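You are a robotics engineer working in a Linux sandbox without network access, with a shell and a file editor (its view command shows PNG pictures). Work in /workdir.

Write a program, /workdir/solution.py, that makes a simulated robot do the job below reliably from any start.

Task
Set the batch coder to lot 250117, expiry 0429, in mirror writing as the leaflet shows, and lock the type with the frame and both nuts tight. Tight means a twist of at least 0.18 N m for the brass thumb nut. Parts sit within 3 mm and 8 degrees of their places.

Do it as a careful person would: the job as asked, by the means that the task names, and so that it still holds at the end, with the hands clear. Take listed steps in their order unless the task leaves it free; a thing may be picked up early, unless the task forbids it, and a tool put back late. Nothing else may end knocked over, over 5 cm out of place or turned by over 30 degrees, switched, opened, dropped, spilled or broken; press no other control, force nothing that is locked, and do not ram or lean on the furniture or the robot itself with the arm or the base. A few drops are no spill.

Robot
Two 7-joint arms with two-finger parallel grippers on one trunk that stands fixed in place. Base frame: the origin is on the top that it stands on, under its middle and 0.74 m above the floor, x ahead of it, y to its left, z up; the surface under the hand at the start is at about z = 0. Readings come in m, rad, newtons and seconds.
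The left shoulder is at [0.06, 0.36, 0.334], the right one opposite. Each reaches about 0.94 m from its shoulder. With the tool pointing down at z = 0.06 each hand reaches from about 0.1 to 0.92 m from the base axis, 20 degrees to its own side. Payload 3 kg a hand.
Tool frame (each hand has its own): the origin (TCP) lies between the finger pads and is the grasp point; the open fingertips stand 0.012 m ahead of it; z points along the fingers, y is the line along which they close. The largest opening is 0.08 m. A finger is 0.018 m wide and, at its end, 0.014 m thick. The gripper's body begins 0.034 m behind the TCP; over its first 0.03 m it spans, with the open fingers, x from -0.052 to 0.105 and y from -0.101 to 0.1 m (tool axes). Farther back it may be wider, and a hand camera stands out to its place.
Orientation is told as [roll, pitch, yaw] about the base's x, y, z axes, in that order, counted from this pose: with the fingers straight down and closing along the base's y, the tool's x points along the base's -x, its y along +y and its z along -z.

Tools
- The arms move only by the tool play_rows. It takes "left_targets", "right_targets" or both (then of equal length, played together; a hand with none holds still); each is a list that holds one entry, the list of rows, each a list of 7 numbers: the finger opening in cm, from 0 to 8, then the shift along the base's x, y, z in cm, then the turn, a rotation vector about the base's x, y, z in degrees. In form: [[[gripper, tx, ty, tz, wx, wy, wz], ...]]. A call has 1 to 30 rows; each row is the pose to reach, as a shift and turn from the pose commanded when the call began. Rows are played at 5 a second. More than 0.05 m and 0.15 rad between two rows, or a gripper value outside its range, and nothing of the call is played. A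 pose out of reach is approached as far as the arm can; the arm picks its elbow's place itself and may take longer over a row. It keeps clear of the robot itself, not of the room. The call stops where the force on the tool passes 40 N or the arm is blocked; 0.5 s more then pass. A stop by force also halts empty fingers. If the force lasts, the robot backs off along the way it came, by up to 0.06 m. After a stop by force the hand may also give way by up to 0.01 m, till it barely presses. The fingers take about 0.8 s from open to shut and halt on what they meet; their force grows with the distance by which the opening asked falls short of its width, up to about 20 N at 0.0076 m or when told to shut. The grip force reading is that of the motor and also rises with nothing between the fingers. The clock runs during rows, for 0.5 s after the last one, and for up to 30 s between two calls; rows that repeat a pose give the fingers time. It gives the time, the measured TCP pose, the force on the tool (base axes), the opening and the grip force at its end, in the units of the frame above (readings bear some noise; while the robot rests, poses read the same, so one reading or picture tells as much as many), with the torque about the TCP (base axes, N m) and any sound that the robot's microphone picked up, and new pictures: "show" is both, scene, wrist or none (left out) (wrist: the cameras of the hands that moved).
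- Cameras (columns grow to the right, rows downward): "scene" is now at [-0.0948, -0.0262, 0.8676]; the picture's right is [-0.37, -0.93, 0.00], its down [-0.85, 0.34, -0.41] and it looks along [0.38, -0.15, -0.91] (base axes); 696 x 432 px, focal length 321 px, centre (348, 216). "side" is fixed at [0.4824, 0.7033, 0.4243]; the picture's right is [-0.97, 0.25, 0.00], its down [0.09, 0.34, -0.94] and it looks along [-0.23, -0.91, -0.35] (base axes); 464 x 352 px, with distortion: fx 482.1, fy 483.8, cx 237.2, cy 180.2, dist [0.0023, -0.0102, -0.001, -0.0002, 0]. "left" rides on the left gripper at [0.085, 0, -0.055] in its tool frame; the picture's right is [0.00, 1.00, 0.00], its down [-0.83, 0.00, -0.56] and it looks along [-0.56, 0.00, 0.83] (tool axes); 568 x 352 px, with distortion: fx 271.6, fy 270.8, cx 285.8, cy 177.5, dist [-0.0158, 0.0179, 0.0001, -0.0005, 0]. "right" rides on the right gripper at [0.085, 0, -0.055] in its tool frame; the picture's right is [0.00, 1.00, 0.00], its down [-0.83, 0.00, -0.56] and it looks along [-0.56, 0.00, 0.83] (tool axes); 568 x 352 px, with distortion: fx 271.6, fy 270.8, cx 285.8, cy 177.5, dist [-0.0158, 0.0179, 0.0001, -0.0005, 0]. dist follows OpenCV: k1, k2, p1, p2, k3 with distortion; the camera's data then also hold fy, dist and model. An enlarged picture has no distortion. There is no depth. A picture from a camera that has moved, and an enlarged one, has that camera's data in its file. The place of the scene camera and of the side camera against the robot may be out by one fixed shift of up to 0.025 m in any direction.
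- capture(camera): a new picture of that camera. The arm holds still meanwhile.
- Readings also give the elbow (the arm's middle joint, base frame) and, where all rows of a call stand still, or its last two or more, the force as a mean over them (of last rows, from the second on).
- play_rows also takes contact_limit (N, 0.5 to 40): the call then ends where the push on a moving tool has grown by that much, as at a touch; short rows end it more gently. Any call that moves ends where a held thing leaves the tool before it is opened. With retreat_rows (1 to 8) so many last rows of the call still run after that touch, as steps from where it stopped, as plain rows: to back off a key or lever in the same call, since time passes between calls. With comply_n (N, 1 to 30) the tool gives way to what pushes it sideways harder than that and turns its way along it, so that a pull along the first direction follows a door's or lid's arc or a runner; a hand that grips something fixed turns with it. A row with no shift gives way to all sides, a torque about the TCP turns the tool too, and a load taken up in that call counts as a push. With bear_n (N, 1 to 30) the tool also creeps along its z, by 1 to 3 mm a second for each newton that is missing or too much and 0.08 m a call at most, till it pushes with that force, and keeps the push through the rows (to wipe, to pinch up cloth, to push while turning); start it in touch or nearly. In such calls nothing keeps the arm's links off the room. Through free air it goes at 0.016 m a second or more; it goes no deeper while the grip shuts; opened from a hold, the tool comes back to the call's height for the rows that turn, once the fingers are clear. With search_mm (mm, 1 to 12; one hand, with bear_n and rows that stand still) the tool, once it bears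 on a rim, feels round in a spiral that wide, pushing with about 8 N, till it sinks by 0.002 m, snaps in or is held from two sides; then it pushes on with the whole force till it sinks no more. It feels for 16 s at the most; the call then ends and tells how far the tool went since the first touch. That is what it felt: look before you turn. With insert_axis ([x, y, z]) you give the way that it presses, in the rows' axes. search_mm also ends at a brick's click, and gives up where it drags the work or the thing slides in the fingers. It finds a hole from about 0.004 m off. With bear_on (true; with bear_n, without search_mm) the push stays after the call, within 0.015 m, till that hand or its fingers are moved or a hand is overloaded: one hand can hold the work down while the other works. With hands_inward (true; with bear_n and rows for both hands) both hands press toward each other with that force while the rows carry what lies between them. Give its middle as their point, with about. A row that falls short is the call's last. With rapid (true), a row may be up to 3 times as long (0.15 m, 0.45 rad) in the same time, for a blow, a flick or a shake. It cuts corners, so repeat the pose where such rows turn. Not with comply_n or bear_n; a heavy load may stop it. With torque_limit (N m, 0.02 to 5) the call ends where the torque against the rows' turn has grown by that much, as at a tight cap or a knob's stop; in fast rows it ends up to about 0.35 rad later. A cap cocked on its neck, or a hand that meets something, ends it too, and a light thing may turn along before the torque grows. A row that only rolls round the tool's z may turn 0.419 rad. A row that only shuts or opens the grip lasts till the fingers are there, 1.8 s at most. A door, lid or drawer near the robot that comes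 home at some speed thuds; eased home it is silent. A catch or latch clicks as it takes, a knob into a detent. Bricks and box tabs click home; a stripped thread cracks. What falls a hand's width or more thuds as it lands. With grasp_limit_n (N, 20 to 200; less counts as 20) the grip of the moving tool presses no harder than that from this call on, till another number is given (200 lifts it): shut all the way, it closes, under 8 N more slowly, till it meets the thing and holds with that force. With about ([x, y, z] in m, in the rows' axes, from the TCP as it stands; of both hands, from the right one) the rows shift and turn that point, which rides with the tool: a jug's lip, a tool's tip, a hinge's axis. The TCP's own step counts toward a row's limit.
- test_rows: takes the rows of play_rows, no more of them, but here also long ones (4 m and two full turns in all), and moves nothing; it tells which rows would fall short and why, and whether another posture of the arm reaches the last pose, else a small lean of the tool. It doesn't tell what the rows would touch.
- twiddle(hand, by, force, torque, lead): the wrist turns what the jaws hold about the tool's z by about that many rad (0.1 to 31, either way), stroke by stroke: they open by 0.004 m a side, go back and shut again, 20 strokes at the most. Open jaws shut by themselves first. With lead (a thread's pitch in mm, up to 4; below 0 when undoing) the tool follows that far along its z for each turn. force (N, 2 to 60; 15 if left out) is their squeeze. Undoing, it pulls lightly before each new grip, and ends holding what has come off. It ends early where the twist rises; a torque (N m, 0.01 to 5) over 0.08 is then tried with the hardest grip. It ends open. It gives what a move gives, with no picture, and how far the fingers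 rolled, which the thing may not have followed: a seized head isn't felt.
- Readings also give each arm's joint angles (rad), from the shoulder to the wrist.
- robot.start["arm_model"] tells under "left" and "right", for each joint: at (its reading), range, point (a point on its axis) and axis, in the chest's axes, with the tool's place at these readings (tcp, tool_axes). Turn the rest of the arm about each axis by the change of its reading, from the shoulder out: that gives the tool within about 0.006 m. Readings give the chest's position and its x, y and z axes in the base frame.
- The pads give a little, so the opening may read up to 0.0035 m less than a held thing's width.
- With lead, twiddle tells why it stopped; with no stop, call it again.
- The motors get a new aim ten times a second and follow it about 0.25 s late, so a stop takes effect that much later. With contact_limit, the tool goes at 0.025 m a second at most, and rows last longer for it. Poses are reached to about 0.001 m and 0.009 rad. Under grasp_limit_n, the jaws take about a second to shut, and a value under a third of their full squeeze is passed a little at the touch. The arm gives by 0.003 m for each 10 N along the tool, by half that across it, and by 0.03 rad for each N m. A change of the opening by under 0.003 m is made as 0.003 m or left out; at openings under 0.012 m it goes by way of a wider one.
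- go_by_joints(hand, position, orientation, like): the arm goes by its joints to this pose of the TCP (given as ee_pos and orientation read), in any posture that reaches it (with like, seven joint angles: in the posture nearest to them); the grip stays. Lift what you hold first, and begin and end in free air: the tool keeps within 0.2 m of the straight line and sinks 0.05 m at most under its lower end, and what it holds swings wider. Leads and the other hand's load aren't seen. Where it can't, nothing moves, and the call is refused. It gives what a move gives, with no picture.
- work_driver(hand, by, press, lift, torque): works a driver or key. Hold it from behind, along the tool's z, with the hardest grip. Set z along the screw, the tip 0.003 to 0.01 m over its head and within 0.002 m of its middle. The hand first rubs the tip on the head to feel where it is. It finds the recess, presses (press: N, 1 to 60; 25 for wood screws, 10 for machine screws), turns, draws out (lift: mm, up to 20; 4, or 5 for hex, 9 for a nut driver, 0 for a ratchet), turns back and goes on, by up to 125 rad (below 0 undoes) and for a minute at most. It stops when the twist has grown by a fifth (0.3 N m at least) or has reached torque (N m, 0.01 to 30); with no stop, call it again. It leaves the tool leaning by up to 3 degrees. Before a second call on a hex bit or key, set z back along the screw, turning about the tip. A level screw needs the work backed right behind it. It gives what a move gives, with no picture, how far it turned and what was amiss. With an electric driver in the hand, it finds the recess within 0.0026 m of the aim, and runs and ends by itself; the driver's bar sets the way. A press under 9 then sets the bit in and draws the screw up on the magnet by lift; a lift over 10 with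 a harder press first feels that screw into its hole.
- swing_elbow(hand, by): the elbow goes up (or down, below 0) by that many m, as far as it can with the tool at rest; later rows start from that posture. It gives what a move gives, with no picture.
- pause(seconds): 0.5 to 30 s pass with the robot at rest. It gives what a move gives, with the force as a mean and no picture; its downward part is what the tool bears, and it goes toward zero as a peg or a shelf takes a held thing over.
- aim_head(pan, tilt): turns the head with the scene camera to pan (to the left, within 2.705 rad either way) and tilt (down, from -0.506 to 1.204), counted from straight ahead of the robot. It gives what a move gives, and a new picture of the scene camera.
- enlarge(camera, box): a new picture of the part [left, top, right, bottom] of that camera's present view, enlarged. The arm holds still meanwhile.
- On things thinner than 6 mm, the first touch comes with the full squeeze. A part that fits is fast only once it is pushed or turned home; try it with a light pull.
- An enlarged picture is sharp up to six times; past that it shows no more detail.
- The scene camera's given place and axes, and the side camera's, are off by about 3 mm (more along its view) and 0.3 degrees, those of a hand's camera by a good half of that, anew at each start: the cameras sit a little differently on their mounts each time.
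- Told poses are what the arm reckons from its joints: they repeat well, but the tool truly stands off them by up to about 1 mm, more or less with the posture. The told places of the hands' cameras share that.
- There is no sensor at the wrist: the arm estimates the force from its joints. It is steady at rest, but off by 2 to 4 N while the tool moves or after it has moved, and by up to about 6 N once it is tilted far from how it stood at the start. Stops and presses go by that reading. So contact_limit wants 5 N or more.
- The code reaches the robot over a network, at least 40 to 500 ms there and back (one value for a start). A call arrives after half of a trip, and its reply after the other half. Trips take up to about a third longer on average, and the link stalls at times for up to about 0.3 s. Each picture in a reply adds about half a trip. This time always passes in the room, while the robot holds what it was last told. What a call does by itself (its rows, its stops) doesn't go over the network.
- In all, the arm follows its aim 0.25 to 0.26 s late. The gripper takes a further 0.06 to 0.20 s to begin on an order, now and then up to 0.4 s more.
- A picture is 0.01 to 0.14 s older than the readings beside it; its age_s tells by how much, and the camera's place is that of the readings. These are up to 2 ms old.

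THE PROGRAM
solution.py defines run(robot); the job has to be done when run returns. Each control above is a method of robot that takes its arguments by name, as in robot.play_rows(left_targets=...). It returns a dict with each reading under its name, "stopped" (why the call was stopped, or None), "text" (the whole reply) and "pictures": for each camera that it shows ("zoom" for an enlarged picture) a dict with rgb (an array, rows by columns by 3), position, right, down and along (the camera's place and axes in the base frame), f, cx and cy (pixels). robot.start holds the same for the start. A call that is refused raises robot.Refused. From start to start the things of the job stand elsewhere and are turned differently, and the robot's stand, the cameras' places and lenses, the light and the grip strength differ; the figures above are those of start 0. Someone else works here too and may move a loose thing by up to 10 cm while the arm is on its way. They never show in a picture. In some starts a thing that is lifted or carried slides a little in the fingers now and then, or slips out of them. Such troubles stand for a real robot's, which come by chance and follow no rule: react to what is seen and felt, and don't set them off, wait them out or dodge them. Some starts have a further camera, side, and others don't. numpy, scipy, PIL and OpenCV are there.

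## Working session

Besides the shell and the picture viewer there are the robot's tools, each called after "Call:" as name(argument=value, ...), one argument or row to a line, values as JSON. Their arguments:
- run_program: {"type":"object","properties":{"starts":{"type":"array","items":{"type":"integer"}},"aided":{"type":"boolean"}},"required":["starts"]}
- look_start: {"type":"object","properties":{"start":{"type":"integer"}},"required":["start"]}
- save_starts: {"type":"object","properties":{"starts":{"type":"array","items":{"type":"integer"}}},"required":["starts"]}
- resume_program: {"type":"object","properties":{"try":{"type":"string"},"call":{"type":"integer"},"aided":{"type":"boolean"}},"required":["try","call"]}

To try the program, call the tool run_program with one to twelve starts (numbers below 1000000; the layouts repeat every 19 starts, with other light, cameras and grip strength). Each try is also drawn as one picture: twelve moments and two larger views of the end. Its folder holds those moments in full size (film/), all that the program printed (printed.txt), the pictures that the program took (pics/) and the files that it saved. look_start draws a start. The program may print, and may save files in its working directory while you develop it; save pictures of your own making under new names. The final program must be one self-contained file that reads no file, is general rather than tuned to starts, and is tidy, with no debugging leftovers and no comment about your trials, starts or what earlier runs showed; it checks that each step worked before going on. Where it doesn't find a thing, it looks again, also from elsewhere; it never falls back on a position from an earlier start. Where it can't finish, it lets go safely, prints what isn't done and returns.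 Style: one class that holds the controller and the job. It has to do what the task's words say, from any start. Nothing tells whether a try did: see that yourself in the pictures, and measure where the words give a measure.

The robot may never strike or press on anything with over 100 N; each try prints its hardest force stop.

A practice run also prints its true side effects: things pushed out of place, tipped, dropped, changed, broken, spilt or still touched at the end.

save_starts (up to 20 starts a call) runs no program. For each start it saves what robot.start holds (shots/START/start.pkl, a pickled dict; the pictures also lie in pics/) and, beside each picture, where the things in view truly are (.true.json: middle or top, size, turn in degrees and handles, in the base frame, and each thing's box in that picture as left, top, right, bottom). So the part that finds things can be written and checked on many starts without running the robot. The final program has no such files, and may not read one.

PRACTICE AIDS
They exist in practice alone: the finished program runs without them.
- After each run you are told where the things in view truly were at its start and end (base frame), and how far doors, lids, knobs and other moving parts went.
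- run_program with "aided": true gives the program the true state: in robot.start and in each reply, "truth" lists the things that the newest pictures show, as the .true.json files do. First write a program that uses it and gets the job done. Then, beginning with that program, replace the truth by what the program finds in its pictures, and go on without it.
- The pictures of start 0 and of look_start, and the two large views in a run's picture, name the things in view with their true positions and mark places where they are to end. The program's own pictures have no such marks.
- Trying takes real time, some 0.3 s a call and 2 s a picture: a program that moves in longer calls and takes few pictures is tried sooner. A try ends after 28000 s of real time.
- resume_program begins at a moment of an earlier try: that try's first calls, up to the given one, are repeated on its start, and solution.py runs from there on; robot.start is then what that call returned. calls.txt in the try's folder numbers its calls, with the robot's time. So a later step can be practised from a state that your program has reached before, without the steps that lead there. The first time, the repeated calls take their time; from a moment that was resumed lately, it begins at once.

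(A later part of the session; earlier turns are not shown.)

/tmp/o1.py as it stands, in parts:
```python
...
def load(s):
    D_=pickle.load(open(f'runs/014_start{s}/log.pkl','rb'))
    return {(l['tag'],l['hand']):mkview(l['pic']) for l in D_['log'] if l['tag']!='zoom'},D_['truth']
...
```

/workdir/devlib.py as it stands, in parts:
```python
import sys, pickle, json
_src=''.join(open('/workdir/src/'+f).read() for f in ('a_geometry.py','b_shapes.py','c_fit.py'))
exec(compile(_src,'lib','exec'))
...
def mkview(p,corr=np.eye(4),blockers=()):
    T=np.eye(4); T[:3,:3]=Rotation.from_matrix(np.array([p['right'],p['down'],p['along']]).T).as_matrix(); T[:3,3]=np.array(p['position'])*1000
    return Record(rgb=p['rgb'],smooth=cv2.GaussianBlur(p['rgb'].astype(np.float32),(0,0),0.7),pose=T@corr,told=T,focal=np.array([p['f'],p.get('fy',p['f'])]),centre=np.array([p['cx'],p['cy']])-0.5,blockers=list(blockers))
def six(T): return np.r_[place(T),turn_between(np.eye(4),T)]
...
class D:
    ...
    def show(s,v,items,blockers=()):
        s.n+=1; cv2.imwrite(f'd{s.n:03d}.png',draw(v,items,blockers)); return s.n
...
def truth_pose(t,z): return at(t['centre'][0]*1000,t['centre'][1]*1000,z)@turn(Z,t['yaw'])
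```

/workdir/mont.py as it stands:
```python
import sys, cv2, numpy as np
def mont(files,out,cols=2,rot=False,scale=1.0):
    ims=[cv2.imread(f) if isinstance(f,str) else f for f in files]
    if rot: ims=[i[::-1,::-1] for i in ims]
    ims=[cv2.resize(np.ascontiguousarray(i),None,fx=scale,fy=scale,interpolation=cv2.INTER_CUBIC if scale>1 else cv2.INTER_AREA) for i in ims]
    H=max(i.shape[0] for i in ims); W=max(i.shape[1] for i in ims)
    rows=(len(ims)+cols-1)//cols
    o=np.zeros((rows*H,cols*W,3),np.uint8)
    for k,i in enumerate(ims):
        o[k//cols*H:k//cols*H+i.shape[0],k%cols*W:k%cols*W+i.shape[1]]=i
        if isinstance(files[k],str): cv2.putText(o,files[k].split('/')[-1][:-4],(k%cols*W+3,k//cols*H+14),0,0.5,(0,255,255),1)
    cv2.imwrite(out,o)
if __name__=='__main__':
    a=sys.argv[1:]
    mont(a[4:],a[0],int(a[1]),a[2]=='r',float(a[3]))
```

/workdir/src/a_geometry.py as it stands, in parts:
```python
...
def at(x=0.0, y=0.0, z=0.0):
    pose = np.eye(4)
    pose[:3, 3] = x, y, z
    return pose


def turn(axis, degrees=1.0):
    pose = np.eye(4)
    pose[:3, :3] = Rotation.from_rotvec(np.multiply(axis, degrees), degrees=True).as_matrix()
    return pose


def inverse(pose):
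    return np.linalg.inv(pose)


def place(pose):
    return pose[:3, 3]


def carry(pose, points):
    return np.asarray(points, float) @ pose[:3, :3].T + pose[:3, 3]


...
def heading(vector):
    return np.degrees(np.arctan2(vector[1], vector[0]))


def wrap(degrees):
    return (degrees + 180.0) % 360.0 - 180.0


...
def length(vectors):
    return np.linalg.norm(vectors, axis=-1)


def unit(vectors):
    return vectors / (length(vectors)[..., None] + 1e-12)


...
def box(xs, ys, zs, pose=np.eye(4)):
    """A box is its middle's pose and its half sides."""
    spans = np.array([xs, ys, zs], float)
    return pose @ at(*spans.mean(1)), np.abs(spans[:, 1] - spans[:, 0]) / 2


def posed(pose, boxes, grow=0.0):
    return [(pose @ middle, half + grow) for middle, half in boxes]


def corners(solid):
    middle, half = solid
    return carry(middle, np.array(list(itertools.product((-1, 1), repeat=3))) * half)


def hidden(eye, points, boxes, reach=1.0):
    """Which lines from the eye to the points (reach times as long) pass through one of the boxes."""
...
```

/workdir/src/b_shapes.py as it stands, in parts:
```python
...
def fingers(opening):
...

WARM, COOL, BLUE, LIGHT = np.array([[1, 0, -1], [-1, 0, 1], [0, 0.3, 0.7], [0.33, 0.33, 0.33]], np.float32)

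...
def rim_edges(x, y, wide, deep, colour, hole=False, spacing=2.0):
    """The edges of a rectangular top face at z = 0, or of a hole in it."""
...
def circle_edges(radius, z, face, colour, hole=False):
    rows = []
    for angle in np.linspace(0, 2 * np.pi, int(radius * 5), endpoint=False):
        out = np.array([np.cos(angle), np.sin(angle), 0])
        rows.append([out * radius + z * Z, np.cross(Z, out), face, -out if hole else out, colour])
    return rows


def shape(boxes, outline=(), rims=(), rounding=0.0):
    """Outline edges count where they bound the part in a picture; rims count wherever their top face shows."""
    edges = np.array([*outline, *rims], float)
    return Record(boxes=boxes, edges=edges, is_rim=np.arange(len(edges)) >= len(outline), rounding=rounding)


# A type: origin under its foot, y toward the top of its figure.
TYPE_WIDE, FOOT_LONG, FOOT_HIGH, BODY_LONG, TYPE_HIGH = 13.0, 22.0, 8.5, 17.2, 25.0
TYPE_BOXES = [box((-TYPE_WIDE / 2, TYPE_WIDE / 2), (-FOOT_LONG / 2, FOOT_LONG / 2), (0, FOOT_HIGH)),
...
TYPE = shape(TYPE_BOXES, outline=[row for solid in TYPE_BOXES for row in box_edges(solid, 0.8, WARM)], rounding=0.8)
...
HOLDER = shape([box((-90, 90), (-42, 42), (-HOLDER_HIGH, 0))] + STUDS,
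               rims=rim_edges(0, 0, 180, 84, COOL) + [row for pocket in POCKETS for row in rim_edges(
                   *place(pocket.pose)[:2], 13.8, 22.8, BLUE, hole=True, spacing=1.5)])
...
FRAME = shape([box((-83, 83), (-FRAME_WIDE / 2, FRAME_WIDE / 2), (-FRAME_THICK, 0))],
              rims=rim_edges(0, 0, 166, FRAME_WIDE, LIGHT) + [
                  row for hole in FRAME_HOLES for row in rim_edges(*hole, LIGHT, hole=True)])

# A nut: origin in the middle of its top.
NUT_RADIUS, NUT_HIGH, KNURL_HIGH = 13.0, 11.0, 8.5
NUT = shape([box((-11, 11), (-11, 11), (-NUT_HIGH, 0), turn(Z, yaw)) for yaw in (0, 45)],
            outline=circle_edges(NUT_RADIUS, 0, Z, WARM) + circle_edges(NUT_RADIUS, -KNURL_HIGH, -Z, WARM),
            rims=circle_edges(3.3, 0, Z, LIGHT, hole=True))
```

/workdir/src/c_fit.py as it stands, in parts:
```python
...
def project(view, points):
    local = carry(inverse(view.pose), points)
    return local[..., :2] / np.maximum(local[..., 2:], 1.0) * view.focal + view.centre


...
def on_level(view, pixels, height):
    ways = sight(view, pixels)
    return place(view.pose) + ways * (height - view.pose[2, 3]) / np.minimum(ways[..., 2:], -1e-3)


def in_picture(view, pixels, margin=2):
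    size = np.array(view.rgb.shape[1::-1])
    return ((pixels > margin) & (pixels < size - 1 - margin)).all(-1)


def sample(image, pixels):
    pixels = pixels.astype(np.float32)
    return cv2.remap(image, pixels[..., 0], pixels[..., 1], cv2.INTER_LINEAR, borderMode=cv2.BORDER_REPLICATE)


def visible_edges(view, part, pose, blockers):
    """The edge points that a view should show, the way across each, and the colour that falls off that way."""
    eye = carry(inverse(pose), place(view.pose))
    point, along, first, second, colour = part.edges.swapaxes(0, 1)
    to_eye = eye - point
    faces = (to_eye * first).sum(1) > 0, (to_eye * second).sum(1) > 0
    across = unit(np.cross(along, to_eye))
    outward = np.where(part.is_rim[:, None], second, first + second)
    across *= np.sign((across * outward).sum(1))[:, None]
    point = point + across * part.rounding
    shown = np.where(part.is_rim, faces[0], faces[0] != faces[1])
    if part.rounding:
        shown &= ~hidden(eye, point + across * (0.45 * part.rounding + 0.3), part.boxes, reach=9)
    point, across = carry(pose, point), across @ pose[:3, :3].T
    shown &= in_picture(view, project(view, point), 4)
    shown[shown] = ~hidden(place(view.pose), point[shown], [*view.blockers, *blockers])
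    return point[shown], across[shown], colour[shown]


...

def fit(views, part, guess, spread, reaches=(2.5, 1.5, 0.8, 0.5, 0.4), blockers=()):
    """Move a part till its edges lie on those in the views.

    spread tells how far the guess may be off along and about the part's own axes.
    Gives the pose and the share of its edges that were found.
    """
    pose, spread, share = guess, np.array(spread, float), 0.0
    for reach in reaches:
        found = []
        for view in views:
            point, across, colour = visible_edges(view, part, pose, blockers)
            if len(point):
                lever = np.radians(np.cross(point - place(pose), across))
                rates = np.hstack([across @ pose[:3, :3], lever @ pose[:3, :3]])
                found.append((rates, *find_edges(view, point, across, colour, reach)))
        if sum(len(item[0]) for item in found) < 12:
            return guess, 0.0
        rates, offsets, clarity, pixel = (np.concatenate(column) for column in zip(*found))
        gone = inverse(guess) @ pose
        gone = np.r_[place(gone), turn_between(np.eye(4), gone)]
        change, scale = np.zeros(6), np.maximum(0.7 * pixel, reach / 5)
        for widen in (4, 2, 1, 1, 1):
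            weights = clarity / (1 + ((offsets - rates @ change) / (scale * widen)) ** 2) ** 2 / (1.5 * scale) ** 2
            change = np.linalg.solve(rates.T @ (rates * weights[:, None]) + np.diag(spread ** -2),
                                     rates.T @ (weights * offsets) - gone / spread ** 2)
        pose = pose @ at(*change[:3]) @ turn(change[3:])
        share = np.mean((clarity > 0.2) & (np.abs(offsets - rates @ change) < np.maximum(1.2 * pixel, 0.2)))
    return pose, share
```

View /workdir/v/a.png

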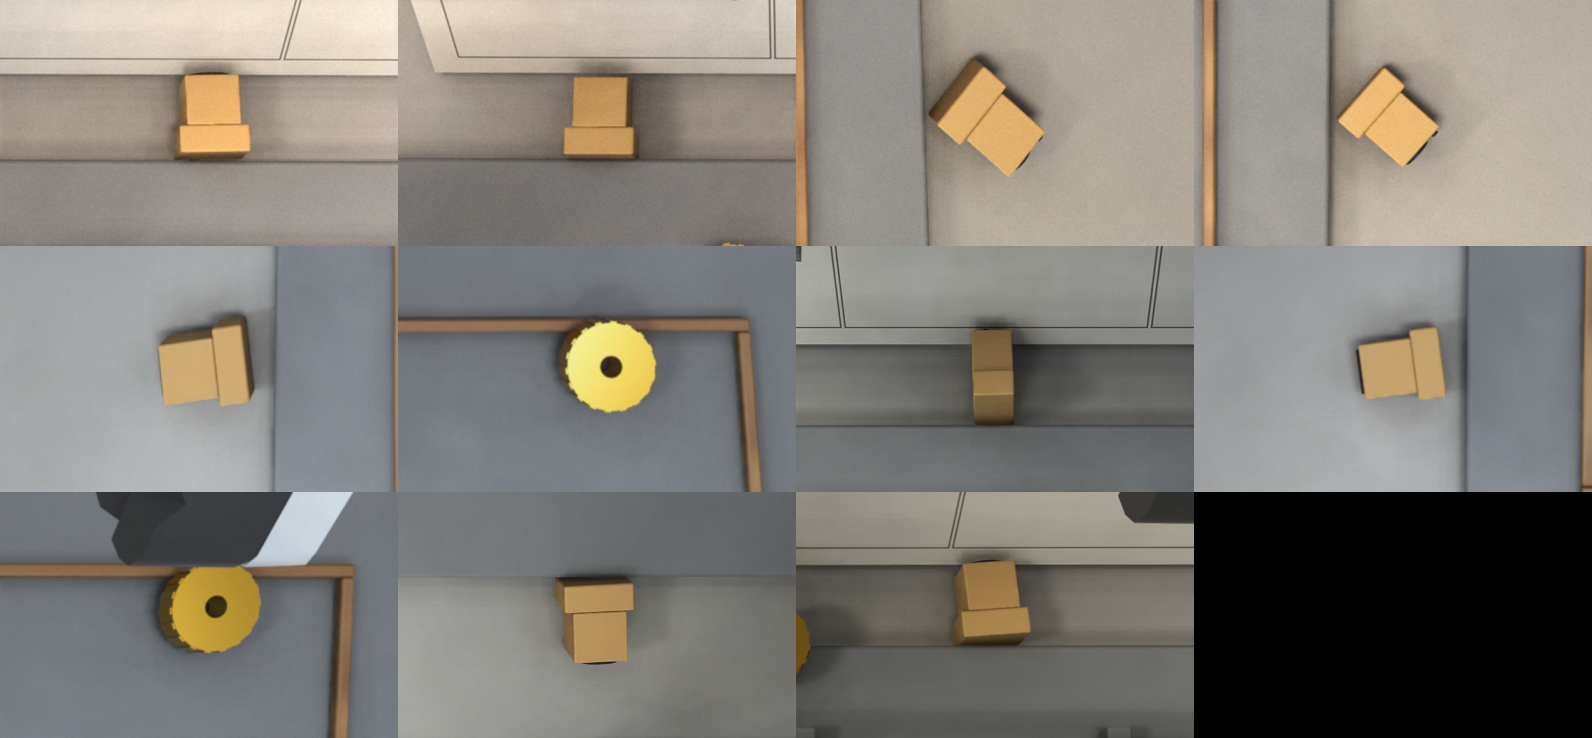

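```bash
cd /workdir; python3 - <<'EOF'
s=open('src/b_shapes.py').read()
old=s[s.index('# A nut: origin'):]
new='''# A nut: origin in the middle of its top.
NUT_RADIUS, NUT_HIGH, KNURL_HIGH = 13.0, 11.0, 8.5
NUT = shape([box((-12.6, 12.6), (-5.2, 5.2), (-NUT_HIGH, 0), turn(Z, yaw)) for yaw in (0, 45, 90, 135)],
            outline=circle_edges(NUT_RADIUS, 0, Z, WARM) + circle_edges(NUT_RADIUS, -KNURL_HIGH, -Z, WARM),
            rims=circle_edges(3.3, 0, Z, LIGHT, hole=True))

# The board, known by the rims of its two trays: origin over its middle at their top, x away from the robot.
BOARD_HIGH, RIM_HIGH = 8.0, 4.5
BOARD = box((-150, 150), (-330, 330), (-RIM_HIGH - BOARD_HIGH, -RIM_HIGH))
TRAYS = shape([box(xs, np.add(ys, y), (-RIM_HIGH, 0)) for y in (-216, 216) for xs, ys in (
    ((-102, -97), (-79, 79)), ((27, 32), (-79, 79)), ((-102, 32), (-79, -74)), ((-102, 32), (74, 79)))],
    rims=[row for y in (-216, 216) for row in rim_edges(-35, y, 133.5, 158, WARM, spacing=4.0)
          + rim_edges(-35, y, 125, 150, WARM, hole=True, spacing=4.0)])

# The leaflet stands behind the board: origin in the middle of its face, x up along it.
LEAFLET_STANDS = at(178.5, 0, -6.5) @ turn(Y, -54) @ at(160)
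LEAFLET = shape([box((-162, 165), (-212, 212), (-8, 0))], rims=rim_edges(0, 0, 320, 420, LIGHT, spacing=4.0))


def oval(x, y, wide, high):
    return [(x + wide * np.cos(angle), y + high * np.sin(angle)) for angle in np.linspace(0, 2 * np.pi, 25)]


# The middle lines of the figures on the types, seen from above.
STROKES = {
    "0": [oval(0, 0, 3.7, 6)],
    "1": [[(2.6, 3), (-0.6, 6), (-0.6, -6)]],
    "2": [[(3.4, 3.5), (2.3, 5.3), (0, 6), (-2.4, 5.2), (-3.5, 2.8), (-2.8, 0.9), (3.5, -6), (-3.7, -6)]],
    "3": [[(3.1, 4), (2, 5.4), (0, 5.9), (-2.3, 5.1), (-3.2, 3), (-2.3, 0.9), (0, 0), (-2.6, -0.9), (-3.6, -3),
           (-2.6, -5.2), (0, -6.1), (2.3, -5.5), (3.5, -4.2)]],
    "4": [[(-1.8, -6), (-1.9, 6), (3.9, -2.4), (-3.8, -2.3)]],
    "5": [[(-3.2, 6), (2.6, 6), (2.8, 0.4), (0, 1.7), (-2.6, 0.7), (-3.7, -2), (-2.6, -4.9), (0, -6), (2.2, -5.4),
           (3.5, -4)]],
    "7": [[(3.6, 6), (-3.7, 6), (1.1, -6)]],
    "8": [oval(0, 3, 3.1, 2.9), oval(0, -3, 3.7, 3)],
    "9": [oval(0, 2.3, 3.65, 3.6), [(-3.7, 2.3), (-3.7, -2), (-2.7, -4.9), (0, -6.1), (2, -5.7), (3.3, -4.7)]],
}
'''
s=s.replace(old,new).replace('13.0, 22.0, 8.5, 17.2, 25.0','13.0, 22.0, 8.8, 17.2, 25.0')
open('src/b_shapes.py','w').write(s)
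EOF
cat > src/d_find.py <<'EOF'


# ---------------------------------------------------------------- finding the large parts

def lattice(half_x, half_y, cell):
    """Points of the plane z = 0, as rows along y and columns along x."""
    x, y = np.meshgrid(*(np.arange(-int(half / cell), int(half / cell) + 1) * cell for half in (half_x, half_y)))
    return np.dstack([x, y, 0 * x])


def search(views, part, plane, yaws, reach, cell=2.5):
    """The poses in a plane, within reach of its origin, where a part's rims best match the views' edges."""
    rims = part.edges[part.is_rim]
    span = int(length(rims[:, 0]).max() / cell) + 2
    points, grain = lattice(reach[0] + span * cell, reach[1] + span * cell, cell), 0
    for view in views:
        pixels = project(view, carry(plane, points))
        flat = cv2.GaussianBlur(sample(view.smooth, pixels), (0, 0), 0.6)
        slopes = ((cv2.Sobel(flat, -1, 1, 0) + 1j * cv2.Sobel(flat, -1, 0, 1)) ** 2).sum(-1)
        grain = grain + slopes / (np.abs(slopes) + 90 ** 2) * in_picture(view, pixels, 4)
    found = []
    for yaw in yaws:
        spots, ways = np.rint(carry(turn(Z, yaw), rims[:, 0]) / cell).astype(int), carry(turn(Z, yaw), rims[:, 3])
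        pattern = np.zeros((2 * span + 1, 2 * span + 1), complex)
        np.add.at(pattern, (spots[:, 1] + span, spots[:, 0] + span), (ways[:, 0] + 1j * ways[:, 1]) ** 2)
        score = sum(cv2.matchTemplate(np.float32(piece(grain)), np.float32(piece(pattern)), cv2.TM_CCORR)
                    for piece in (np.real, np.imag))
        _, best, _, (column, row) = cv2.minMaxLoc(score)
        found.append((best, plane @ at(*points[row + span, column + span]) @ turn(Z, yaw)))
    return [pose for _, pose in sorted(found, key=lambda item: -item[0])]


def locate(views, part, plane, yaws, reach, spread, flips=(0,), blockers=()):
    """Search for a part and fit the best matches. Gives the pose and the share of its edges that were found."""
    guesses = [pose @ turn(Z, flip) for pose in search(views, part, plane, yaws, reach)[:3] for flip in flips]
    fits = [fit(views, part, guess, spread, (6, 4, 3, 2, 1.5), blockers) for guess in guesses]
    return max(fits, key=lambda item: item[1])


# ---------------------------------------------------------------- finding and reading types and nuts

GLYPH_CELL, PATCH_CELL = 0.25, 0.6
STANCES = {"upright": (TYPE, np.eye(4), 180), "on its wide side": (TYPE, turn(Y, 90), 360),
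           "on its narrow side": (TYPE, turn(X, 98), 360), "on its head": (TYPE, turn(X, 180), 180),
           "nut": (NUT, np.eye(4), 1)}


def draw_figure(strokes):
    points = lattice(5.25, 7.5, GLYPH_CELL)
    image = np.zeros(points.shape[:2], np.float32)
    for stroke in strokes:
        spots = np.rint((np.array(stroke) - points[0, 0, :2]) / GLYPH_CELL * 16).astype(np.int32)
        cv2.polylines(image, [spots], False, 1.0, 8, cv2.LINE_8, 4)
    return cv2.GaussianBlur(image, (0, 0), 2)


FIGURES = {figure: draw_figure(strokes) for figure, strokes in STROKES.items()}


def read_figure(view, pose):
    """The figure on a type, how well it matches, and the type's pose with y toward the figure's top."""
    face = carry(pose, lattice(6.0, 8.25, GLYPH_CELL) + (TYPE_HIGH + 0.6) * Z)
    ink = cv2.GaussianBlur(-sample(view.smooth[..., 0], project(view, face)), (0, 0), 1)
    match, figure, flip = max((cv2.matchTemplate(image, pattern, cv2.TM_CCOEFF_NORMED).max(), figure, flip)
                              for figure, pattern in FIGURES.items()
                              for flip, image in ((0, ink), (180, ink[::-1, ::-1].copy())))
    return figure, match, pose @ turn(Z, flip)


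def faces(view, pose):
    """Whether a type's figure shows in a view."""
    top = carry(pose, TYPE_HIGH * Z)
    return unit(place(view.pose) - top) @ pose[:3, 2] > 0.35 and in_picture(view, project(view, top), 8)


def chroma(view):
    return (view.smooth @ WARM) / (view.smooth.sum(-1) + 30)


def warmth(view):
    """From 0 to 1, how far each pixel has the colour of wood or brass."""
    return np.clip((chroma(view) - view.tint - 0.07) / 0.08, 0, 1)


def middle(part, pose):
    return carry(pose, 0.5 * TYPE_HIGH * Z if part is TYPE else -0.5 * NUT_HIGH * Z if part is NUT else 0 * Z)


def lowest(part, pose):
    return min(corners(solid)[:, 2].min() for solid in posed(pose, part.boxes))


def resting(part, pose, point, height):
    """The pose shifted so that the part stands over the point, on a surface of that height."""
    shift = np.subtract(point[:2], middle(part, pose)[:2])
    return at(*shift, height - lowest(part, pose)) @ pose


def warm_spots(view, known):
    """The places of warm patches in a wide view that none of the known boxes accounts for."""
    mask = cv2.morphologyEx(np.uint8(warmth(view) > 0.5), cv2.MORPH_CLOSE, np.ones((3, 3)))
    rows, columns = np.nonzero(mask)
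    points = on_level(view, np.stack([columns, rows], -1), 0.0)
    mask[rows, columns] = ~hidden(place(view.pose), points, [*view.blockers, *known])
    _, _, stats, centres = cv2.connectedComponentsWithStats(cv2.morphologyEx(mask, cv2.MORPH_OPEN, np.ones((3, 3))))
    points = on_level(view, centres[1:], BOARD_HIGH + 10)
    areas = stats[1:, cv2.CC_STAT_AREA] * (carry(inverse(view.pose), points)[:, 2] / view.focal[0]) ** 2
    return list(points[(areas > 90) & (areas < 5000)])


def patch_of(view, point, known):
    """A small picture round a point: 1 where it is warm, -1 where it is not, 0 where that tells nothing."""
    points = point + lattice(42, 42, PATCH_CELL) @ view.pose[:3, :3].T
    pixels = project(view, points)
    warm = cv2.morphologyEx(sample(warmth(view), pixels), cv2.MORPH_CLOSE, cv2.getStructuringElement(2, (7, 7)))
    image, eye = (2 * warm - 1) * in_picture(view, pixels, 0), place(view.pose)
    image[hidden(eye, points.reshape(-1, 3), view.blockers).reshape(image.shape)] = 0
    image[hidden(eye, points.reshape(-1, 3), known, reach=2).reshape(image.shape) & (image > 0)] = 0
    return Record(view=view, image=np.float32(image), origin=pixels[0, 0], step=pixels[1, 1] - pixels[0, 0])


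def silhouette(patch, part, pose):
    image = np.zeros_like(patch.image)
    for solid in posed(pose, part.boxes):
        spots = (project(patch.view, corners(solid)) - patch.origin) / patch.step
        cv2.fillConvexPoly(image, cv2.convexHull(np.rint(spots * 16).astype(np.int32)), 1.0, cv2.LINE_8, 4)
    return cv2.erode(image, np.ones((2, 2)))


def overlap(patch, part, pose):
    """From 0 to 1, how well a part's silhouette covers the warm patch that it lies on."""
    inside = silhouette(patch, part, pose) > 0
    near = cv2.dilate(np.uint8(inside), np.ones((15, 15))) > 0
    both = np.maximum(patch.image[inside], 0).sum()
    return both / (np.abs(patch.image[inside]).sum() + np.maximum(patch.image[near & ~inside], 0).sum() + 20)


def recognise(views, point, ground, known, sag=1.5):
    """Which type or nut lies near a point, and how; None if none does.

    ground gives the height of the surface at a point, and sag how far the thing may lie off it.
    """
    patches, guesses = [patch_of(view, point, known) for view in views], []
    patch, view, shift = patches[0], views[0], 26
    for stance, (part, tilt, period) in STANCES.items():
        matches = []
        for yaw in range(0, period, 10):
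            pose = resting(part, turn(Z, yaw) @ tilt, point, 0.0)
            pose = at(*point - middle(part, pose)) @ pose
            pattern = silhouette(patch, part, pose)[shift:-shift, shift:-shift]
            _, best, _, spot = cv2.minMaxLoc(cv2.matchTemplate(patch.image, pattern, cv2.TM_CCORR))
            matches.append((best, yaw, pose, project(view, point) + np.subtract(spot, shift) * patch.step))
        first = max(matches, key=lambda item: item[0])
        others = [item for item in matches if abs(wrap((item[1] - first[1]) * 360 / period)) > 50]
        for _, _, pose, pixel in [first] + sorted(others, key=lambda item: -item[0])[:1]:
            above = point[2] - lowest(part, pose)
            height = ground(on_level(view, pixel, ground(point) + above))
            guesses.append((stance, part, resting(part, pose, on_level(view, pixel, height + above), height)))
    found = []
    for stance, part, guess in guesses:
        upward = np.abs(guess[2, :3]) > 0.7
        spread = np.r_[np.where(upward, sag, 4), np.where(upward, 0.1 if part is NUT else 10, 2 * sag)]
        pose, share = fit(views, part, guess, spread, (3, 2, 1.2, 0.8, 0.5))
        thing = Record(part=part, stance=stance, pose=pose, figure=None,
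                       score=0.5 * share + np.mean([overlap(item, part, pose) for item in patches]))
        readings = [read_figure(item, pose) for item in views if part is TYPE and faces(item, pose)]
        if readings:
            figure, match, thing.pose = max(readings, key=lambda item: item[1])
            thing.figure = figure if match > 0.7 else None
            thing.score += 0.6 * (match - 0.6)
        found.append(thing)
    best = max(found, key=lambda thing: thing.score)
    return best if best.score > 0.95 else None
EOF
sed -i "s/('a_geometry.py','b_shapes.py','c_fit.py')/('a_geometry.py','b_shapes.py','c_fit.py','d_find.py')/" devlib.py
cat > /tmp/t1.py <<'EOF'
import sys,time; sys.path.insert(0,'/workdir')
from devlib import *
S=[0,1,2,6,8,9,13,15,16,17]
for s in S:
    D_=pickle.load(open(f'runs/014_start{s}/log.pkl','rb')); T=D_['truth']; g=lambda n:[t for t in T if n in t['name']]
    W=[mkview(l['pic'],blockers=posed(l['pose'],fingers(80),1.5)) for l in D_['log'] if l['tag']!='zoom']
    t0=time.time()
    H,q=locate(W[:2],HOLDER,at(320,0,32),range(0,180,3),(200,300),[5,5,1,.5,.5,3],(0,180)); t1=time.time()
    e=lambda P,t:six(inverse(truth_pose(t,P[2,3]))@P)[[0,1,5]]
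    print(s,'H',e(H,g('holder')[0]),round(q,2),round(t1-t0,1),end=' ')
    F,q=locate(W,FRAME,at(350,0,21),range(0,180,3),(220,350),[5,5,1,.5,.5,3],(0,180),posed(H,HOLDER.boxes)); print('F',e(F,g('frame')[0]),round(q,2),end=' ')
    B,q=locate(W,TRAYS,at(320,0,12.5),np.arange(-6,6.1,1),(120,200),[5,5,.3,.1,.1,2]); print('B',six(B)[[0,1,5]],round(q,2),end=' ')
    L,q=locate(W[:2],LEAFLET,B@LEAFLET_STANDS,np.arange(-3,3.1,1),(20,160),[3,5,5,1,.3,1]); t=g('leaflet')[0]
    print('L',carry(L,[-160,0,0])-[t['centre'][0]*1000-t['size'][1]*500,t['centre'][1]*1000,0],round(heading(L[:3,1])-180-t['yaw'],1),round(q,2),round(time.time()-t0,1))
EOF
python3 /tmp/t1.py
```

```text
0 H [-2.47 -2.14 -0.11] 0.96 0.2 F [ 3.36  3.28 -0.13] 0.93 B [352.15 -71.22  -0.08] 0.81 L [ 5.98  1.89 -3.69] 0.5 0.81 0.7
1 H [ 3.27  2.67 -0.17] 0.78 0.2 F [ 4.19 -0.42 -0.36] 0.9 B [300.06  75.34   0.03] 0.7 L [-1.28 -2.1  10.35] -0.6 0.92 0.6
2 H [-0.47 -1.2   0.05] 0.92 0.2 F [-0.41 -0.59 -0.48] 0.81 B [349.96  80.29  -0.11] 0.98 L [-1.01  0.96  9.74] 0.1 0.65 0.6
6 H [ 0.44 -0.42  0.08] 0.87 0.2 F [ 0.22 -0.91 -0.  ] 0.61 B [350.52  79.81  -0.14] 0.88 L [-1.08 -0.14 10.65] 0.3 0.55 0.7
8 H [2.78 0.37 0.07] 0.87 0.2 F [ 2.74  0.47 -0.36] 0.97 B [349.69  78.13   0.06] 0.96 L [-1.68 -1.29  9.21] -0.0 0.76 0.6
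9 H [ 1.1  -0.34 -0.89] 0.81 0.2 F [ 0.65 -2.72  0.29] 0.58 B [ 349.21 -123.18   -0.25] 0.62 L [-0.53 -3.47 -2.35] 0.3 0.61 0.6
13 H [-0.64  0.98  0.16] 0.99 0.2 F [ 0.3   1.39 -0.86] 0.86 B [349.51 102.82   0.1 ] 1.0 L [ 2.38 -2.03  4.7 ] -1.3 0.74 0.7
15 H [-1.36 -1.17 -0.75] 0.77 0.2 F [ 1.95  1.65 -0.02] 0.96 B [350.58 -19.74   0.15] 0.73 L [ 2.96 -5.09  2.13] 0.9 0.95 0.6
16 H [-0.81 -2.38 -0.04] 0.74 0.2 F [-0.39  0.28 -0.28] 0.69 B [349.06 -69.88  -0.48] 0.85 L [ 0.67  2.89 -0.7 ] 0.7 0.62 0.6
17 H [0.9  1.33 0.05] 0.96 0.2 F [0.95 1.22 0.14] 0.92 B [301.7   29.71  -0.07] 0.81 L [ 0.25  0.91 13.85] -0.1 0.62 0.6
```

```bash
cd /workdir; python3 - <<'EOF'
s=open('src/b_shapes.py').read()
old=s[s.index('# The leaflet stands'):s.index('def oval')]
new='''# The leaflet leans back behind the board: origin on the table under its lower edge, x away from the robot.
LEAFLET_BEHIND, LEAFLET_FACE = 176.0, at(0, 0, 7) @ turn(Y, -54)
LEAFLET = shape([box((-1, 325), (-212, 212), (-8, 0), LEAFLET_FACE)], rims=[
    [carry(LEAFLET_FACE, point), *(np.array(ways) @ LEAFLET_FACE[:3, :3].T), colour]
    for point, *ways, colour in rim_edges(160, 0, 320, 420, LIGHT, spacing=4.0)])


'''
open('src/b_shapes.py','w').write(s.replace(old,new))
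EOF
cat > /tmp/t2.py <<'EOF'
import sys,time; sys.path.insert(0,'/workdir')
from devlib import *
import devlib
S=[0,1,2,6,8,9,13,15,16,17]
NAMES=dict(zero='0',one='1',two='2',three='3',four='4',five='5',seven='7',eight='8',nine='9')
rng=np.random.default_rng(0); scores=[]; bad=[]
for s in S:
    D_=pickle.load(open(f'runs/014_start{s}/log.pkl','rb')); T=D_['truth']; g=lambda n:[t for t in T if n in t['name']]
    mk=lambda l:mkview(l['pic'],blockers=posed(l['pose'],fingers(80),1.5))
    WL=[l for l in D_['log'] if l['tag']!='zoom']; W=[mk(l) for l in WL]
    tint={l['hand']:np.median(chroma(v)) for l,v in zip(WL,W)}
    for l,v in zip(WL,W): v.tint=tint[l['hand']]
    H,q=locate(W[:2],HOLDER,at(320,0,32),range(0,180,3),(200,300),[5,5,1,.5,.5,3],(0,180))
    B,q=locate(W,TRAYS,at(320,0,12.5),np.arange(-6,6.1,1),(120,200),[5,5,.3,.1,.1,2])
    L,q=max((fit(W[:2],LEAFLET,B@at(LEAFLET_BEHIND,y,-12.5),[4,6,.2,.1,.3,1],(8,5,3,2)) for y in range(-130,131,10)),key=lambda i:i[1]); t=g('leaflet')[0]
    print(s,'L',place(L)-[t['centre'][0]*1000-t['size'][1]*500,t['centre'][1]*1000,0],round(heading(L[:3,0])-90-t['yaw'],1),round(q,2),{k:round(float(x),3) for k,x in tint.items()},end=' ')
    known=posed(B,TRAYS.boxes,2)+posed(L,LEAFLET.boxes,1)
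    C=np.array([t['centre'] for t in T if 'figure' in t['name'] or 'nut' in t['name']])*1000; seen=np.zeros(len(C),bool); extra=[]
    for v in W:
        for p in warm_spots(v,known):
            d=length((C-p)[:,:2])
            if d.min()<14: seen[d.argmin()]=True
            elif abs(p[1])<560: extra.append(p[:2].round())
    print('missed',C[~seen],'extra',extra)
    def ground(p):
        l=carry(inverse(B),p); return 8.0 if abs(l[0])<150 and abs(l[1])<330 else 0.0
    for k,l in enumerate(D_['log']):
        if l['tag']!='zoom': continue
        v=mk(l); v.tint=tint[l['hand']]; t=l['thing']; c=np.array(t['centre'])*1000
        p=on_level(v,project(v,c+np.r_[rng.normal(0,3,2),0]),18)
        others=[(at(*o),np.array([8,8,13])) for o in C if length(o-c)>5]
        t0=time.time(); r=recognise([v],p,ground,known); dt=time.time()-t0
        want='nut' if 'nut' in t['name'] else {0:'upright',90:'on its wide side',98:'on its narrow side'}[t['tilt']]
        ok=r is not None and r.stance==want and length((middle(r.part,r.pose)-c)[:2])<6
        if ok and want=='upright':
            f=NAMES[t['name'].split()[1]]; dy=wrap(heading(r.pose[:3,0])-t['yaw'])
            if f in '08': dy=wrap(2*dy)/2
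            ok=r.figure==f and abs(dy)<4
        if ok and 'side' in want:
            print('    lying',t['centre'],'top toward',round(heading(r.pose[:3,2])),'score',round(r.score,2),r.figure)
        if r is not None: scores.append((want,r.score))
        if not ok: bad.append((s,k)); print('   BAD',k,t['name'],t['centre'],t['yaw'],want,'->',r and (r.stance,r.figure,round(r.score,2),middle(r.part,r.pose),round(heading(r.pose[:3,0]))),round(dt,2))
for w in STANCES: 
    x=[b for a,b in scores if a==w]
    if x: print(w,len(x),np.percentile(x,[0,10,50,100]))
print(dt)
EOF
python3 /tmp/t2.py
```

```text
0 L [ 1.79 -9.69 -0.79] -0.1 0.74 {'left': -0.007, 'right': 0.016} missed [] extra [array([190.,  86.]), array([346., 130.])]
    lying [0.183, 0.104, 0.007] top toward 152 score 1.31 None
    lying [0.188, -0.282, 0.007] top toward 96 score 1.34 None
1 L [-0.31  0.33  0.04] -0.1 0.83 {'left': 0.034, 'right': 0.028} missed [] extra []
    lying [0.464, 0.102, 0.007] top toward 1 score 1.46 None
    lying [0.463, 0.235, 0.007] top toward -1 score 1.27 None
    lying [0.287, -0.269, 0.007] top toward -131 score 1.45 None
    lying [0.287, -0.269, 0.007] top toward -131 score 1.44 None
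2 L [-0.02  0.87 -0.23] -0.2 0.67 {'left': 0.021, 'right': 0.02} missed [] extra [array([ 348., -111.]), array([ 348., -107.]), array([ 479., -109.])]
    lying [0.278, 0.434, 0.007] top toward 41 score 1.46 None
   BAD 9 brass thumb nut [0.35, -0.13, 0.014] -95.0 nut -> None 0.15
    lying [0.278, 0.434, 0.007] top toward 41 score 1.45 None
    lying [0.161, 0.067, 0.007] top toward -173 score 1.45 None
   BAD 17 figure seven type [0.14, -0.187, 0.013] 82.0 upright -> ('upright', '7', np.float64(1.53), array([ 138.62, -187.67,   12.61]), 78) 0.15
6 L [-0.64  0.05 -1.11] -0.4 0.51 {'left': 0.027, 'right': 0.031} missed [] extra [array([498.,  75.]), array([489., 119.])]
    lying [0.514, 0.067, 0.007] top toward 4 score 1.37 None
8 L [-0.26 89.93  0.24] -0.2 0.81 {'left': 0.013, 'right': 0.024} missed [] extra [array([ 588., -149.]), array([ 598., -135.]), array([398., 187.]), array([576., -64.]), array([ 584., -100.]), array([594., -57.]), array([ 494., -111.]), array([183., 133.])]
   BAD 6 figure four type [0.49, -0.094, 0.021] -71.0 upright -> ('upright', '4', np.float64(1.35), array([488.9 , -96.37,  20.32]), -67) 0.14
    lying [0.264, -0.279, 0.007] top toward -66 score 1.45 None
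    lying [0.175, 0.156, 0.01] top toward -176 score 1.45 None
    lying [0.264, -0.279, 0.007] top toward -66 score 1.4 None
9 L [-4.35 -1.83 -0.21] 0.1 0.56 {'left': -0.01, 'right': 0.0} missed [] extra [array([ 494., -172.])]
    lying [0.29, 0.231, 0.007] top toward 98 score 1.45 None
    lying [0.516, -0.169, 0.01] top toward 2 score 1.41 None
    lying [0.29, 0.231, 0.007] top toward 98 score 1.45 None
    lying [0.187, -0.335, 0.007] top toward -177 score 1.29 None
13 L [ 1.39 -0.85 -0.02] -0.7 0.73 {'left': 0.031, 'right': 0.034} missed [] extra []
15 L [ 0.82 -4.23  0.15] 0.0 0.88 {'left': -0.056, 'right': -0.023} missed [] extra []
16 L [-1.37  1.51 -0.12] -0.5 0.76 {'left': 0.026, 'right': 0.01} missed [] extra []
    lying [0.183, -0.191, 0.007] top toward 139 score 1.45 None
17 L [1.26 1.17 0.66] -0.4 0.67 {'left': -0.005, 'right': 0.014} missed [] extra []
    lying [0.109, 0.072, 0.01] top toward -179 score 1.46 None
   BAD 15 brass thumb nut [0.316, 0.202, 0.014] -96.0 nut -> None 0.15
upright 105 [1.35 1.58 1.65 1.69]
on its wide side 16 [1.27 1.3  1.45 1.46]
on its narrow side 3 [1.41 1.41 1.45 1.46]
nut 20 [0.97 1.21 1.27 1.39]
0.14658212661743164
```

```bash
cd /workdir; python3 - <<'EOF'
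import sys; sys.path.insert(0,'/workdir')
from devlib import *
from mont import mont
ims=[]
for s,k in ((2,9),(17,15),(8,6)):
    l=pickle.load(open(f'runs/014_start{s}/log.pkl','rb'))['log'][k]; print(l['thing'])
    v=mkview(l['pic']); v.tint=0.02
    ims+= [v.rgb[::-1,::-1,::-1], np.uint8(np.dstack([warmth(v)*255]*3))[::-1,::-1]]
mont(ims,'v/a.png',2,False,.8)
EOF
```

```text
{'name': 'brass thumb nut', 'centre': [0.35, -0.13, 0.014], 'size': [0.026, 0.026, 0.011], 'yaw': -95.0, 'tilt': 0, 'foot_top_z': [0.008, 0.019]}
{'name': 'brass thumb nut', 'centre': [0.316, 0.202, 0.014], 'size': [0.026, 0.026, 0.011], 'yaw': -96.0, 'tilt': 6, 'foot_top_z': [0.007, 0.021]}
{'name': 'figure four type', 'centre': [0.49, -0.094, 0.021], 'size': [0.013, 0.022, 0.026], 'yaw': -71.0, 'tilt': 0, 'foot_top_z': [0.008, 0.034]}
```

View /workdir/v/a.png

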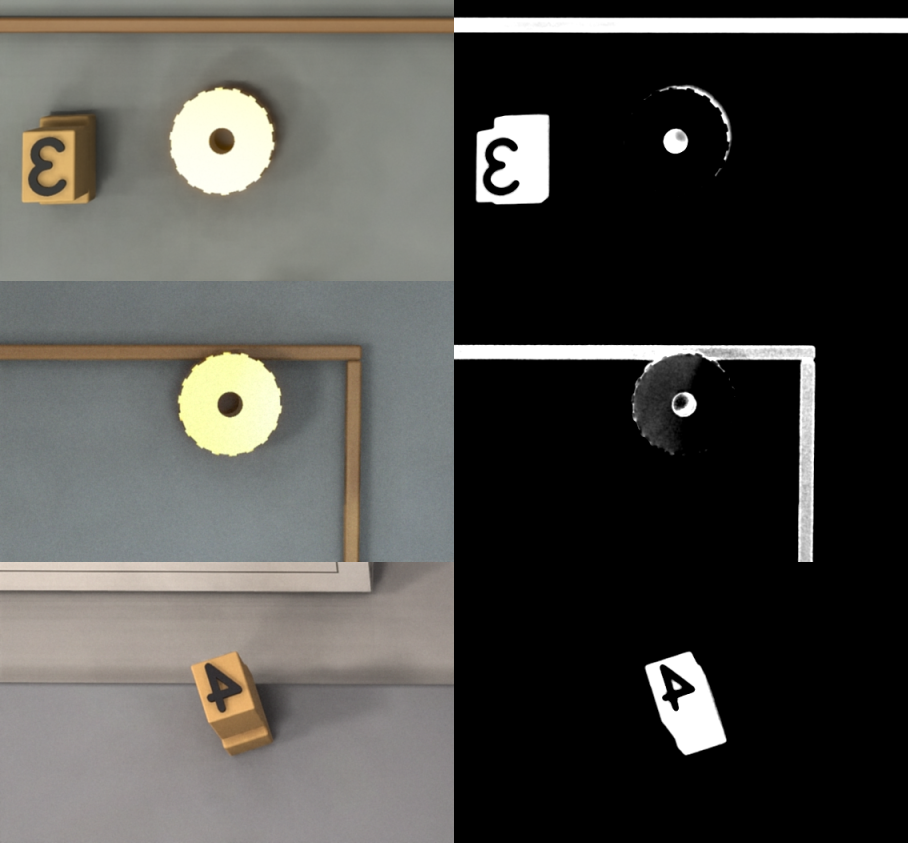

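```bash
cd /workdir; python3 - <<'EOF'
s=open('src/b_shapes.py').read()
s=s.replace('''WARM, COOL, BLUE, LIGHT = np.array([[1, 0, -1], [-1, 0, 1], [0, 0.3, 0.7], [0.33, 0.33, 0.33]], np.float32)''',
'''WARM, BRASS, COOL, BLUE, LIGHT = np.float32([[1, 0, -1], [0.7, 0.4, -0.95], [-1, 0, 1], [0, 0.3, 0.7], [1 / 3] * 3])''')
s=s.replace('circle_edges(NUT_RADIUS, 0, Z, WARM) + circle_edges(NUT_RADIUS, -KNURL_HIGH, -Z, WARM)','circle_edges(NUT_RADIUS, 0, Z, BRASS) + circle_edges(NUT_RADIUS, -KNURL_HIGH, -Z, BRASS)')
s=s.replace('box((-1, 325), (-212, 212), (-8, 0), LEAFLET_FACE)','box((-1, 325), (-222, 222), (-8, 0), LEAFLET_FACE)')
open('src/b_shapes.py','w').write(s)

s=open('src/c_fit.py').read()
s=s.replace('def visible_edges(view, part, pose, blockers):','def visible_edges(view, part, pose, blockers=(), alike=()):')
s=s.replace('''    shown[shown] = ~hidden(place(view.pose), point[shown], [*view.blockers, *blockers])
''','''    shown[shown] = ~hidden(place(view.pose), point[shown], [*view.blockers, *blockers])
    shown[shown] = ~hidden(place(view.pose), point[shown], alike, reach=2)
''')
s=s.replace('reaches=(2.5, 1.5, 0.8, 0.5, 0.4), blockers=()):','reaches=(2.5, 1.5, 0.8, 0.5, 0.4), blockers=(), alike=()):')
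s=s.replace('''    spread tells how far the guess may be off along and about the part's own axes.
''','''    spread tells how far the guess may be off along and about the part's own axes. Edges are left out
    where they lie behind a blocker, or before or behind a box that is alike in colour.
''')
s=s.replace('visible_edges(view, part, pose, blockers)\n','visible_edges(view, part, pose, blockers, alike)\n')
open('src/c_fit.py','w').write(s)

s=open('src/d_find.py').read()
s=s.replace('''def read_figure(view, pose):
    """The figure on a type, how well it matches, and the type's pose with y toward the figure's top."""
    face = carry(pose, lattice(6.0, 8.25, GLYPH_CELL) + (TYPE_HIGH + 0.6) * Z)''','''def read_figure(view, pose, slack=0.75):
    """The figure on a type, how well it matches, and the type's pose with y toward the figure's top."""
    face = carry(pose, lattice(5.25 + slack, 7.5 + slack, GLYPH_CELL) + (TYPE_HIGH + 0.6) * Z)''')
s=s.replace('''    """From 0 to 1, how far each pixel has the colour of wood or brass."""
    return np.clip((chroma(view) - view.tint - 0.07) / 0.08, 0, 1)''','''    """From 0 to 1, how far each pixel has the colour of wood or brass, or the glare of brass."""
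    red, green, blue = view.smooth.transpose(2, 0, 1)
    glare = (np.minimum(red, green) > max(225, 1.35 * np.median(green))) & (red > blue + 12)
    return np.clip((chroma(view) - view.tint - 0.07) / 0.08 + 3 * glare, 0, 1).astype(np.float32)''')
a=s.index('def recognise(')
s=s[:a]+'''def recognise(view, point, ground, known):
    """Which type or nut a view shows near a point, and how it lies; None if there is none.

    ground gives the height of the surface under a point; known are the boxes of all else that may show.
    """
    patch, shift, found = patch_of(view, point, known), 26, []
    for stance, (part, tilt, period) in STANCES.items():
        matches = []
        for yaw in range(0, period, 10):
            pose = turn(Z, yaw) @ tilt
            pose = at(*point - middle(part, pose)) @ pose
            pattern = silhouette(patch, part, pose)[shift:-shift, shift:-shift]
            _, best, _, spot = cv2.minMaxLoc(cv2.matchTemplate(patch.image, pattern, cv2.TM_CCORR))
            matches.append((best, yaw, pose, project(view, point) + np.subtract(spot, shift) * patch.step))
        matches.sort(key=lambda match: -match[0])
        others = [match for match in matches if abs(wrap((match[1] - matches[0][1]) * 360 / period)) > 50]
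        for _, _, pose, pixel in matches[:1] + others[:1]:
            above = point[2] - lowest(part, pose)
            height = ground(on_level(view, pixel, ground(point) + above))
            guess = resting(part, pose, on_level(view, pixel, height + above), height)
            found.append(examine(patch, part, stance, guess, known))
    best = max(found, key=lambda thing: thing.score)
    return best if best.score > 0.95 else None


def examine(patch, part, stance, guess, known):
    """Fit one guess at a loose thing, read its figure, and score it."""
    upward = np.abs(guess[2, :3]) > 0.7
    spread = np.r_[np.where(upward, 1.0, 4), np.where(upward, 0.1 if part is NUT else 10, 2)]
    pose, share = fit([patch.view], part, guess, spread, (3, 2, 1.2, 0.8, 0.5), known)
    score, figure = 0.5 * share + overlap(patch, part, pose), None
    if part is TYPE and faces(patch.view, pose):
        figure, match, pose = read_figure(patch.view, pose)
        score, figure = score + 0.6 * (match - 0.6), figure if match > 0.7 else None
    return Record(part=part, stance=stance, pose=pose, figure=figure, score=score)
'''
open('src/d_find.py','w').write(s)
s=open('/tmp/t2.py').read()
s=s.replace('recognise([v],','recognise(v,').replace("for y in range(-130,131,10)),key=lambda i:i[1])","for y in range(-130,131,10)),key=lambda i:i[1]*sum(len(visible_edges(v,LEAFLET,i[0])[0]) for v in W[:2]))").replace("print('    lying'","0 and print('    lying'")
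open('/tmp/t2.py','w').write(s)
EOF
python3 /tmp/t2.py | cut -c1-200
```

```text
0 L [ 2.07  1.29 -0.83] -0.1 0.72 {'left': -0.007, 'right': 0.016} missed [] extra [array([190.,  86.]), array([346., 130.])]
   BAD 16 figure seven type [0.218, -0.399, 0.021] 36.0 upright -> ('upright', '7', np.float64(1.65), array([ 217.8 , -405.32,   13.26]), 36) 0.17
1 L [-0.31  0.34  0.04] -0.1 0.83 {'left': 0.034, 'right': 0.028} missed [] extra [array([396.,   3.]), array([405., 147.]), array([409.,  20.]), array([367., 133.]), array([402.,  12.]), array([  56.
   BAD 14 figure seven type [0.183, 0.021, 0.021] -94.0 upright -> ('upright', '7', np.float64(1.62), array([180.65,  15.19,  21.17]), -94) 0.17
2 L [-0.01  0.88 -0.23] -0.2 0.67 {'left': 0.021, 'right': 0.02} missed [] extra [array([ 348., -111.]), array([ 348., -107.]), array([ 479., -109.])]
   BAD 17 figure seven type [0.14, -0.187, 0.013] 82.0 upright -> ('upright', '7', np.float64(1.53), array([ 138.6 , -187.66,   12.58]), 77) 0.18
6 L [-0.64  0.05 -1.11] -0.4 0.51 {'left': 0.027, 'right': 0.031} missed [] extra [array([415.,  19.]), array([426., 133.]), array([498.,  75.]), array([489., 119.])]
8 L [-0.72 -1.68 -0.15] -0.2 0.76 {'left': 0.013, 'right': 0.024} missed [] extra [array([323., 484.]), array([398., 187.]), array([417.,  20.]), array([434., 122.]), array([433.,  76.]), array([446.,
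   BAD 6 figure four type [0.49, -0.094, 0.021] -71.0 upright -> ('upright', '4', np.float64(1.34), array([488.86, -96.37,  20.39]), -67) 0.16
9 L [-4.35 -1.84 -0.21] 0.1 0.56 {'left': -0.01, 'right': 0.0} missed [] extra [array([ 494., -172.])]
   BAD 7 figure four type [0.516, -0.169, 0.01] -88.0 on its narrow side -> ('on its head', None, np.float64(1.39), array([ 507.43, -169.43,   11.85]), 92) 0.18
13 L [ 1.39 -0.85 -0.02] -0.7 0.73 {'left': 0.031, 'right': 0.034} missed [] extra [array([433.,  97.])]
15 L [ 0.83 -4.23  0.15] 0.0 0.87 {'left': -0.056, 'right': -0.023} missed [] extra []
16 L [-1.37  1.51 -0.12] -0.5 0.76 {'left': 0.026, 'right': 0.01} missed [] extra []
17 L [1.22 1.18 0.66] -0.4 0.66 {'left': -0.005, 'right': 0.014} missed [] extra []
upright 105 [1.34 1.58 1.65 1.68]
on its wide side 16 [1.28 1.34 1.44 1.46]
on its narrow side 3 [1.39 1.4  1.45 1.45]
nut 22 [1.16 1.2  1.25 1.37]
0.16593599319458008
```

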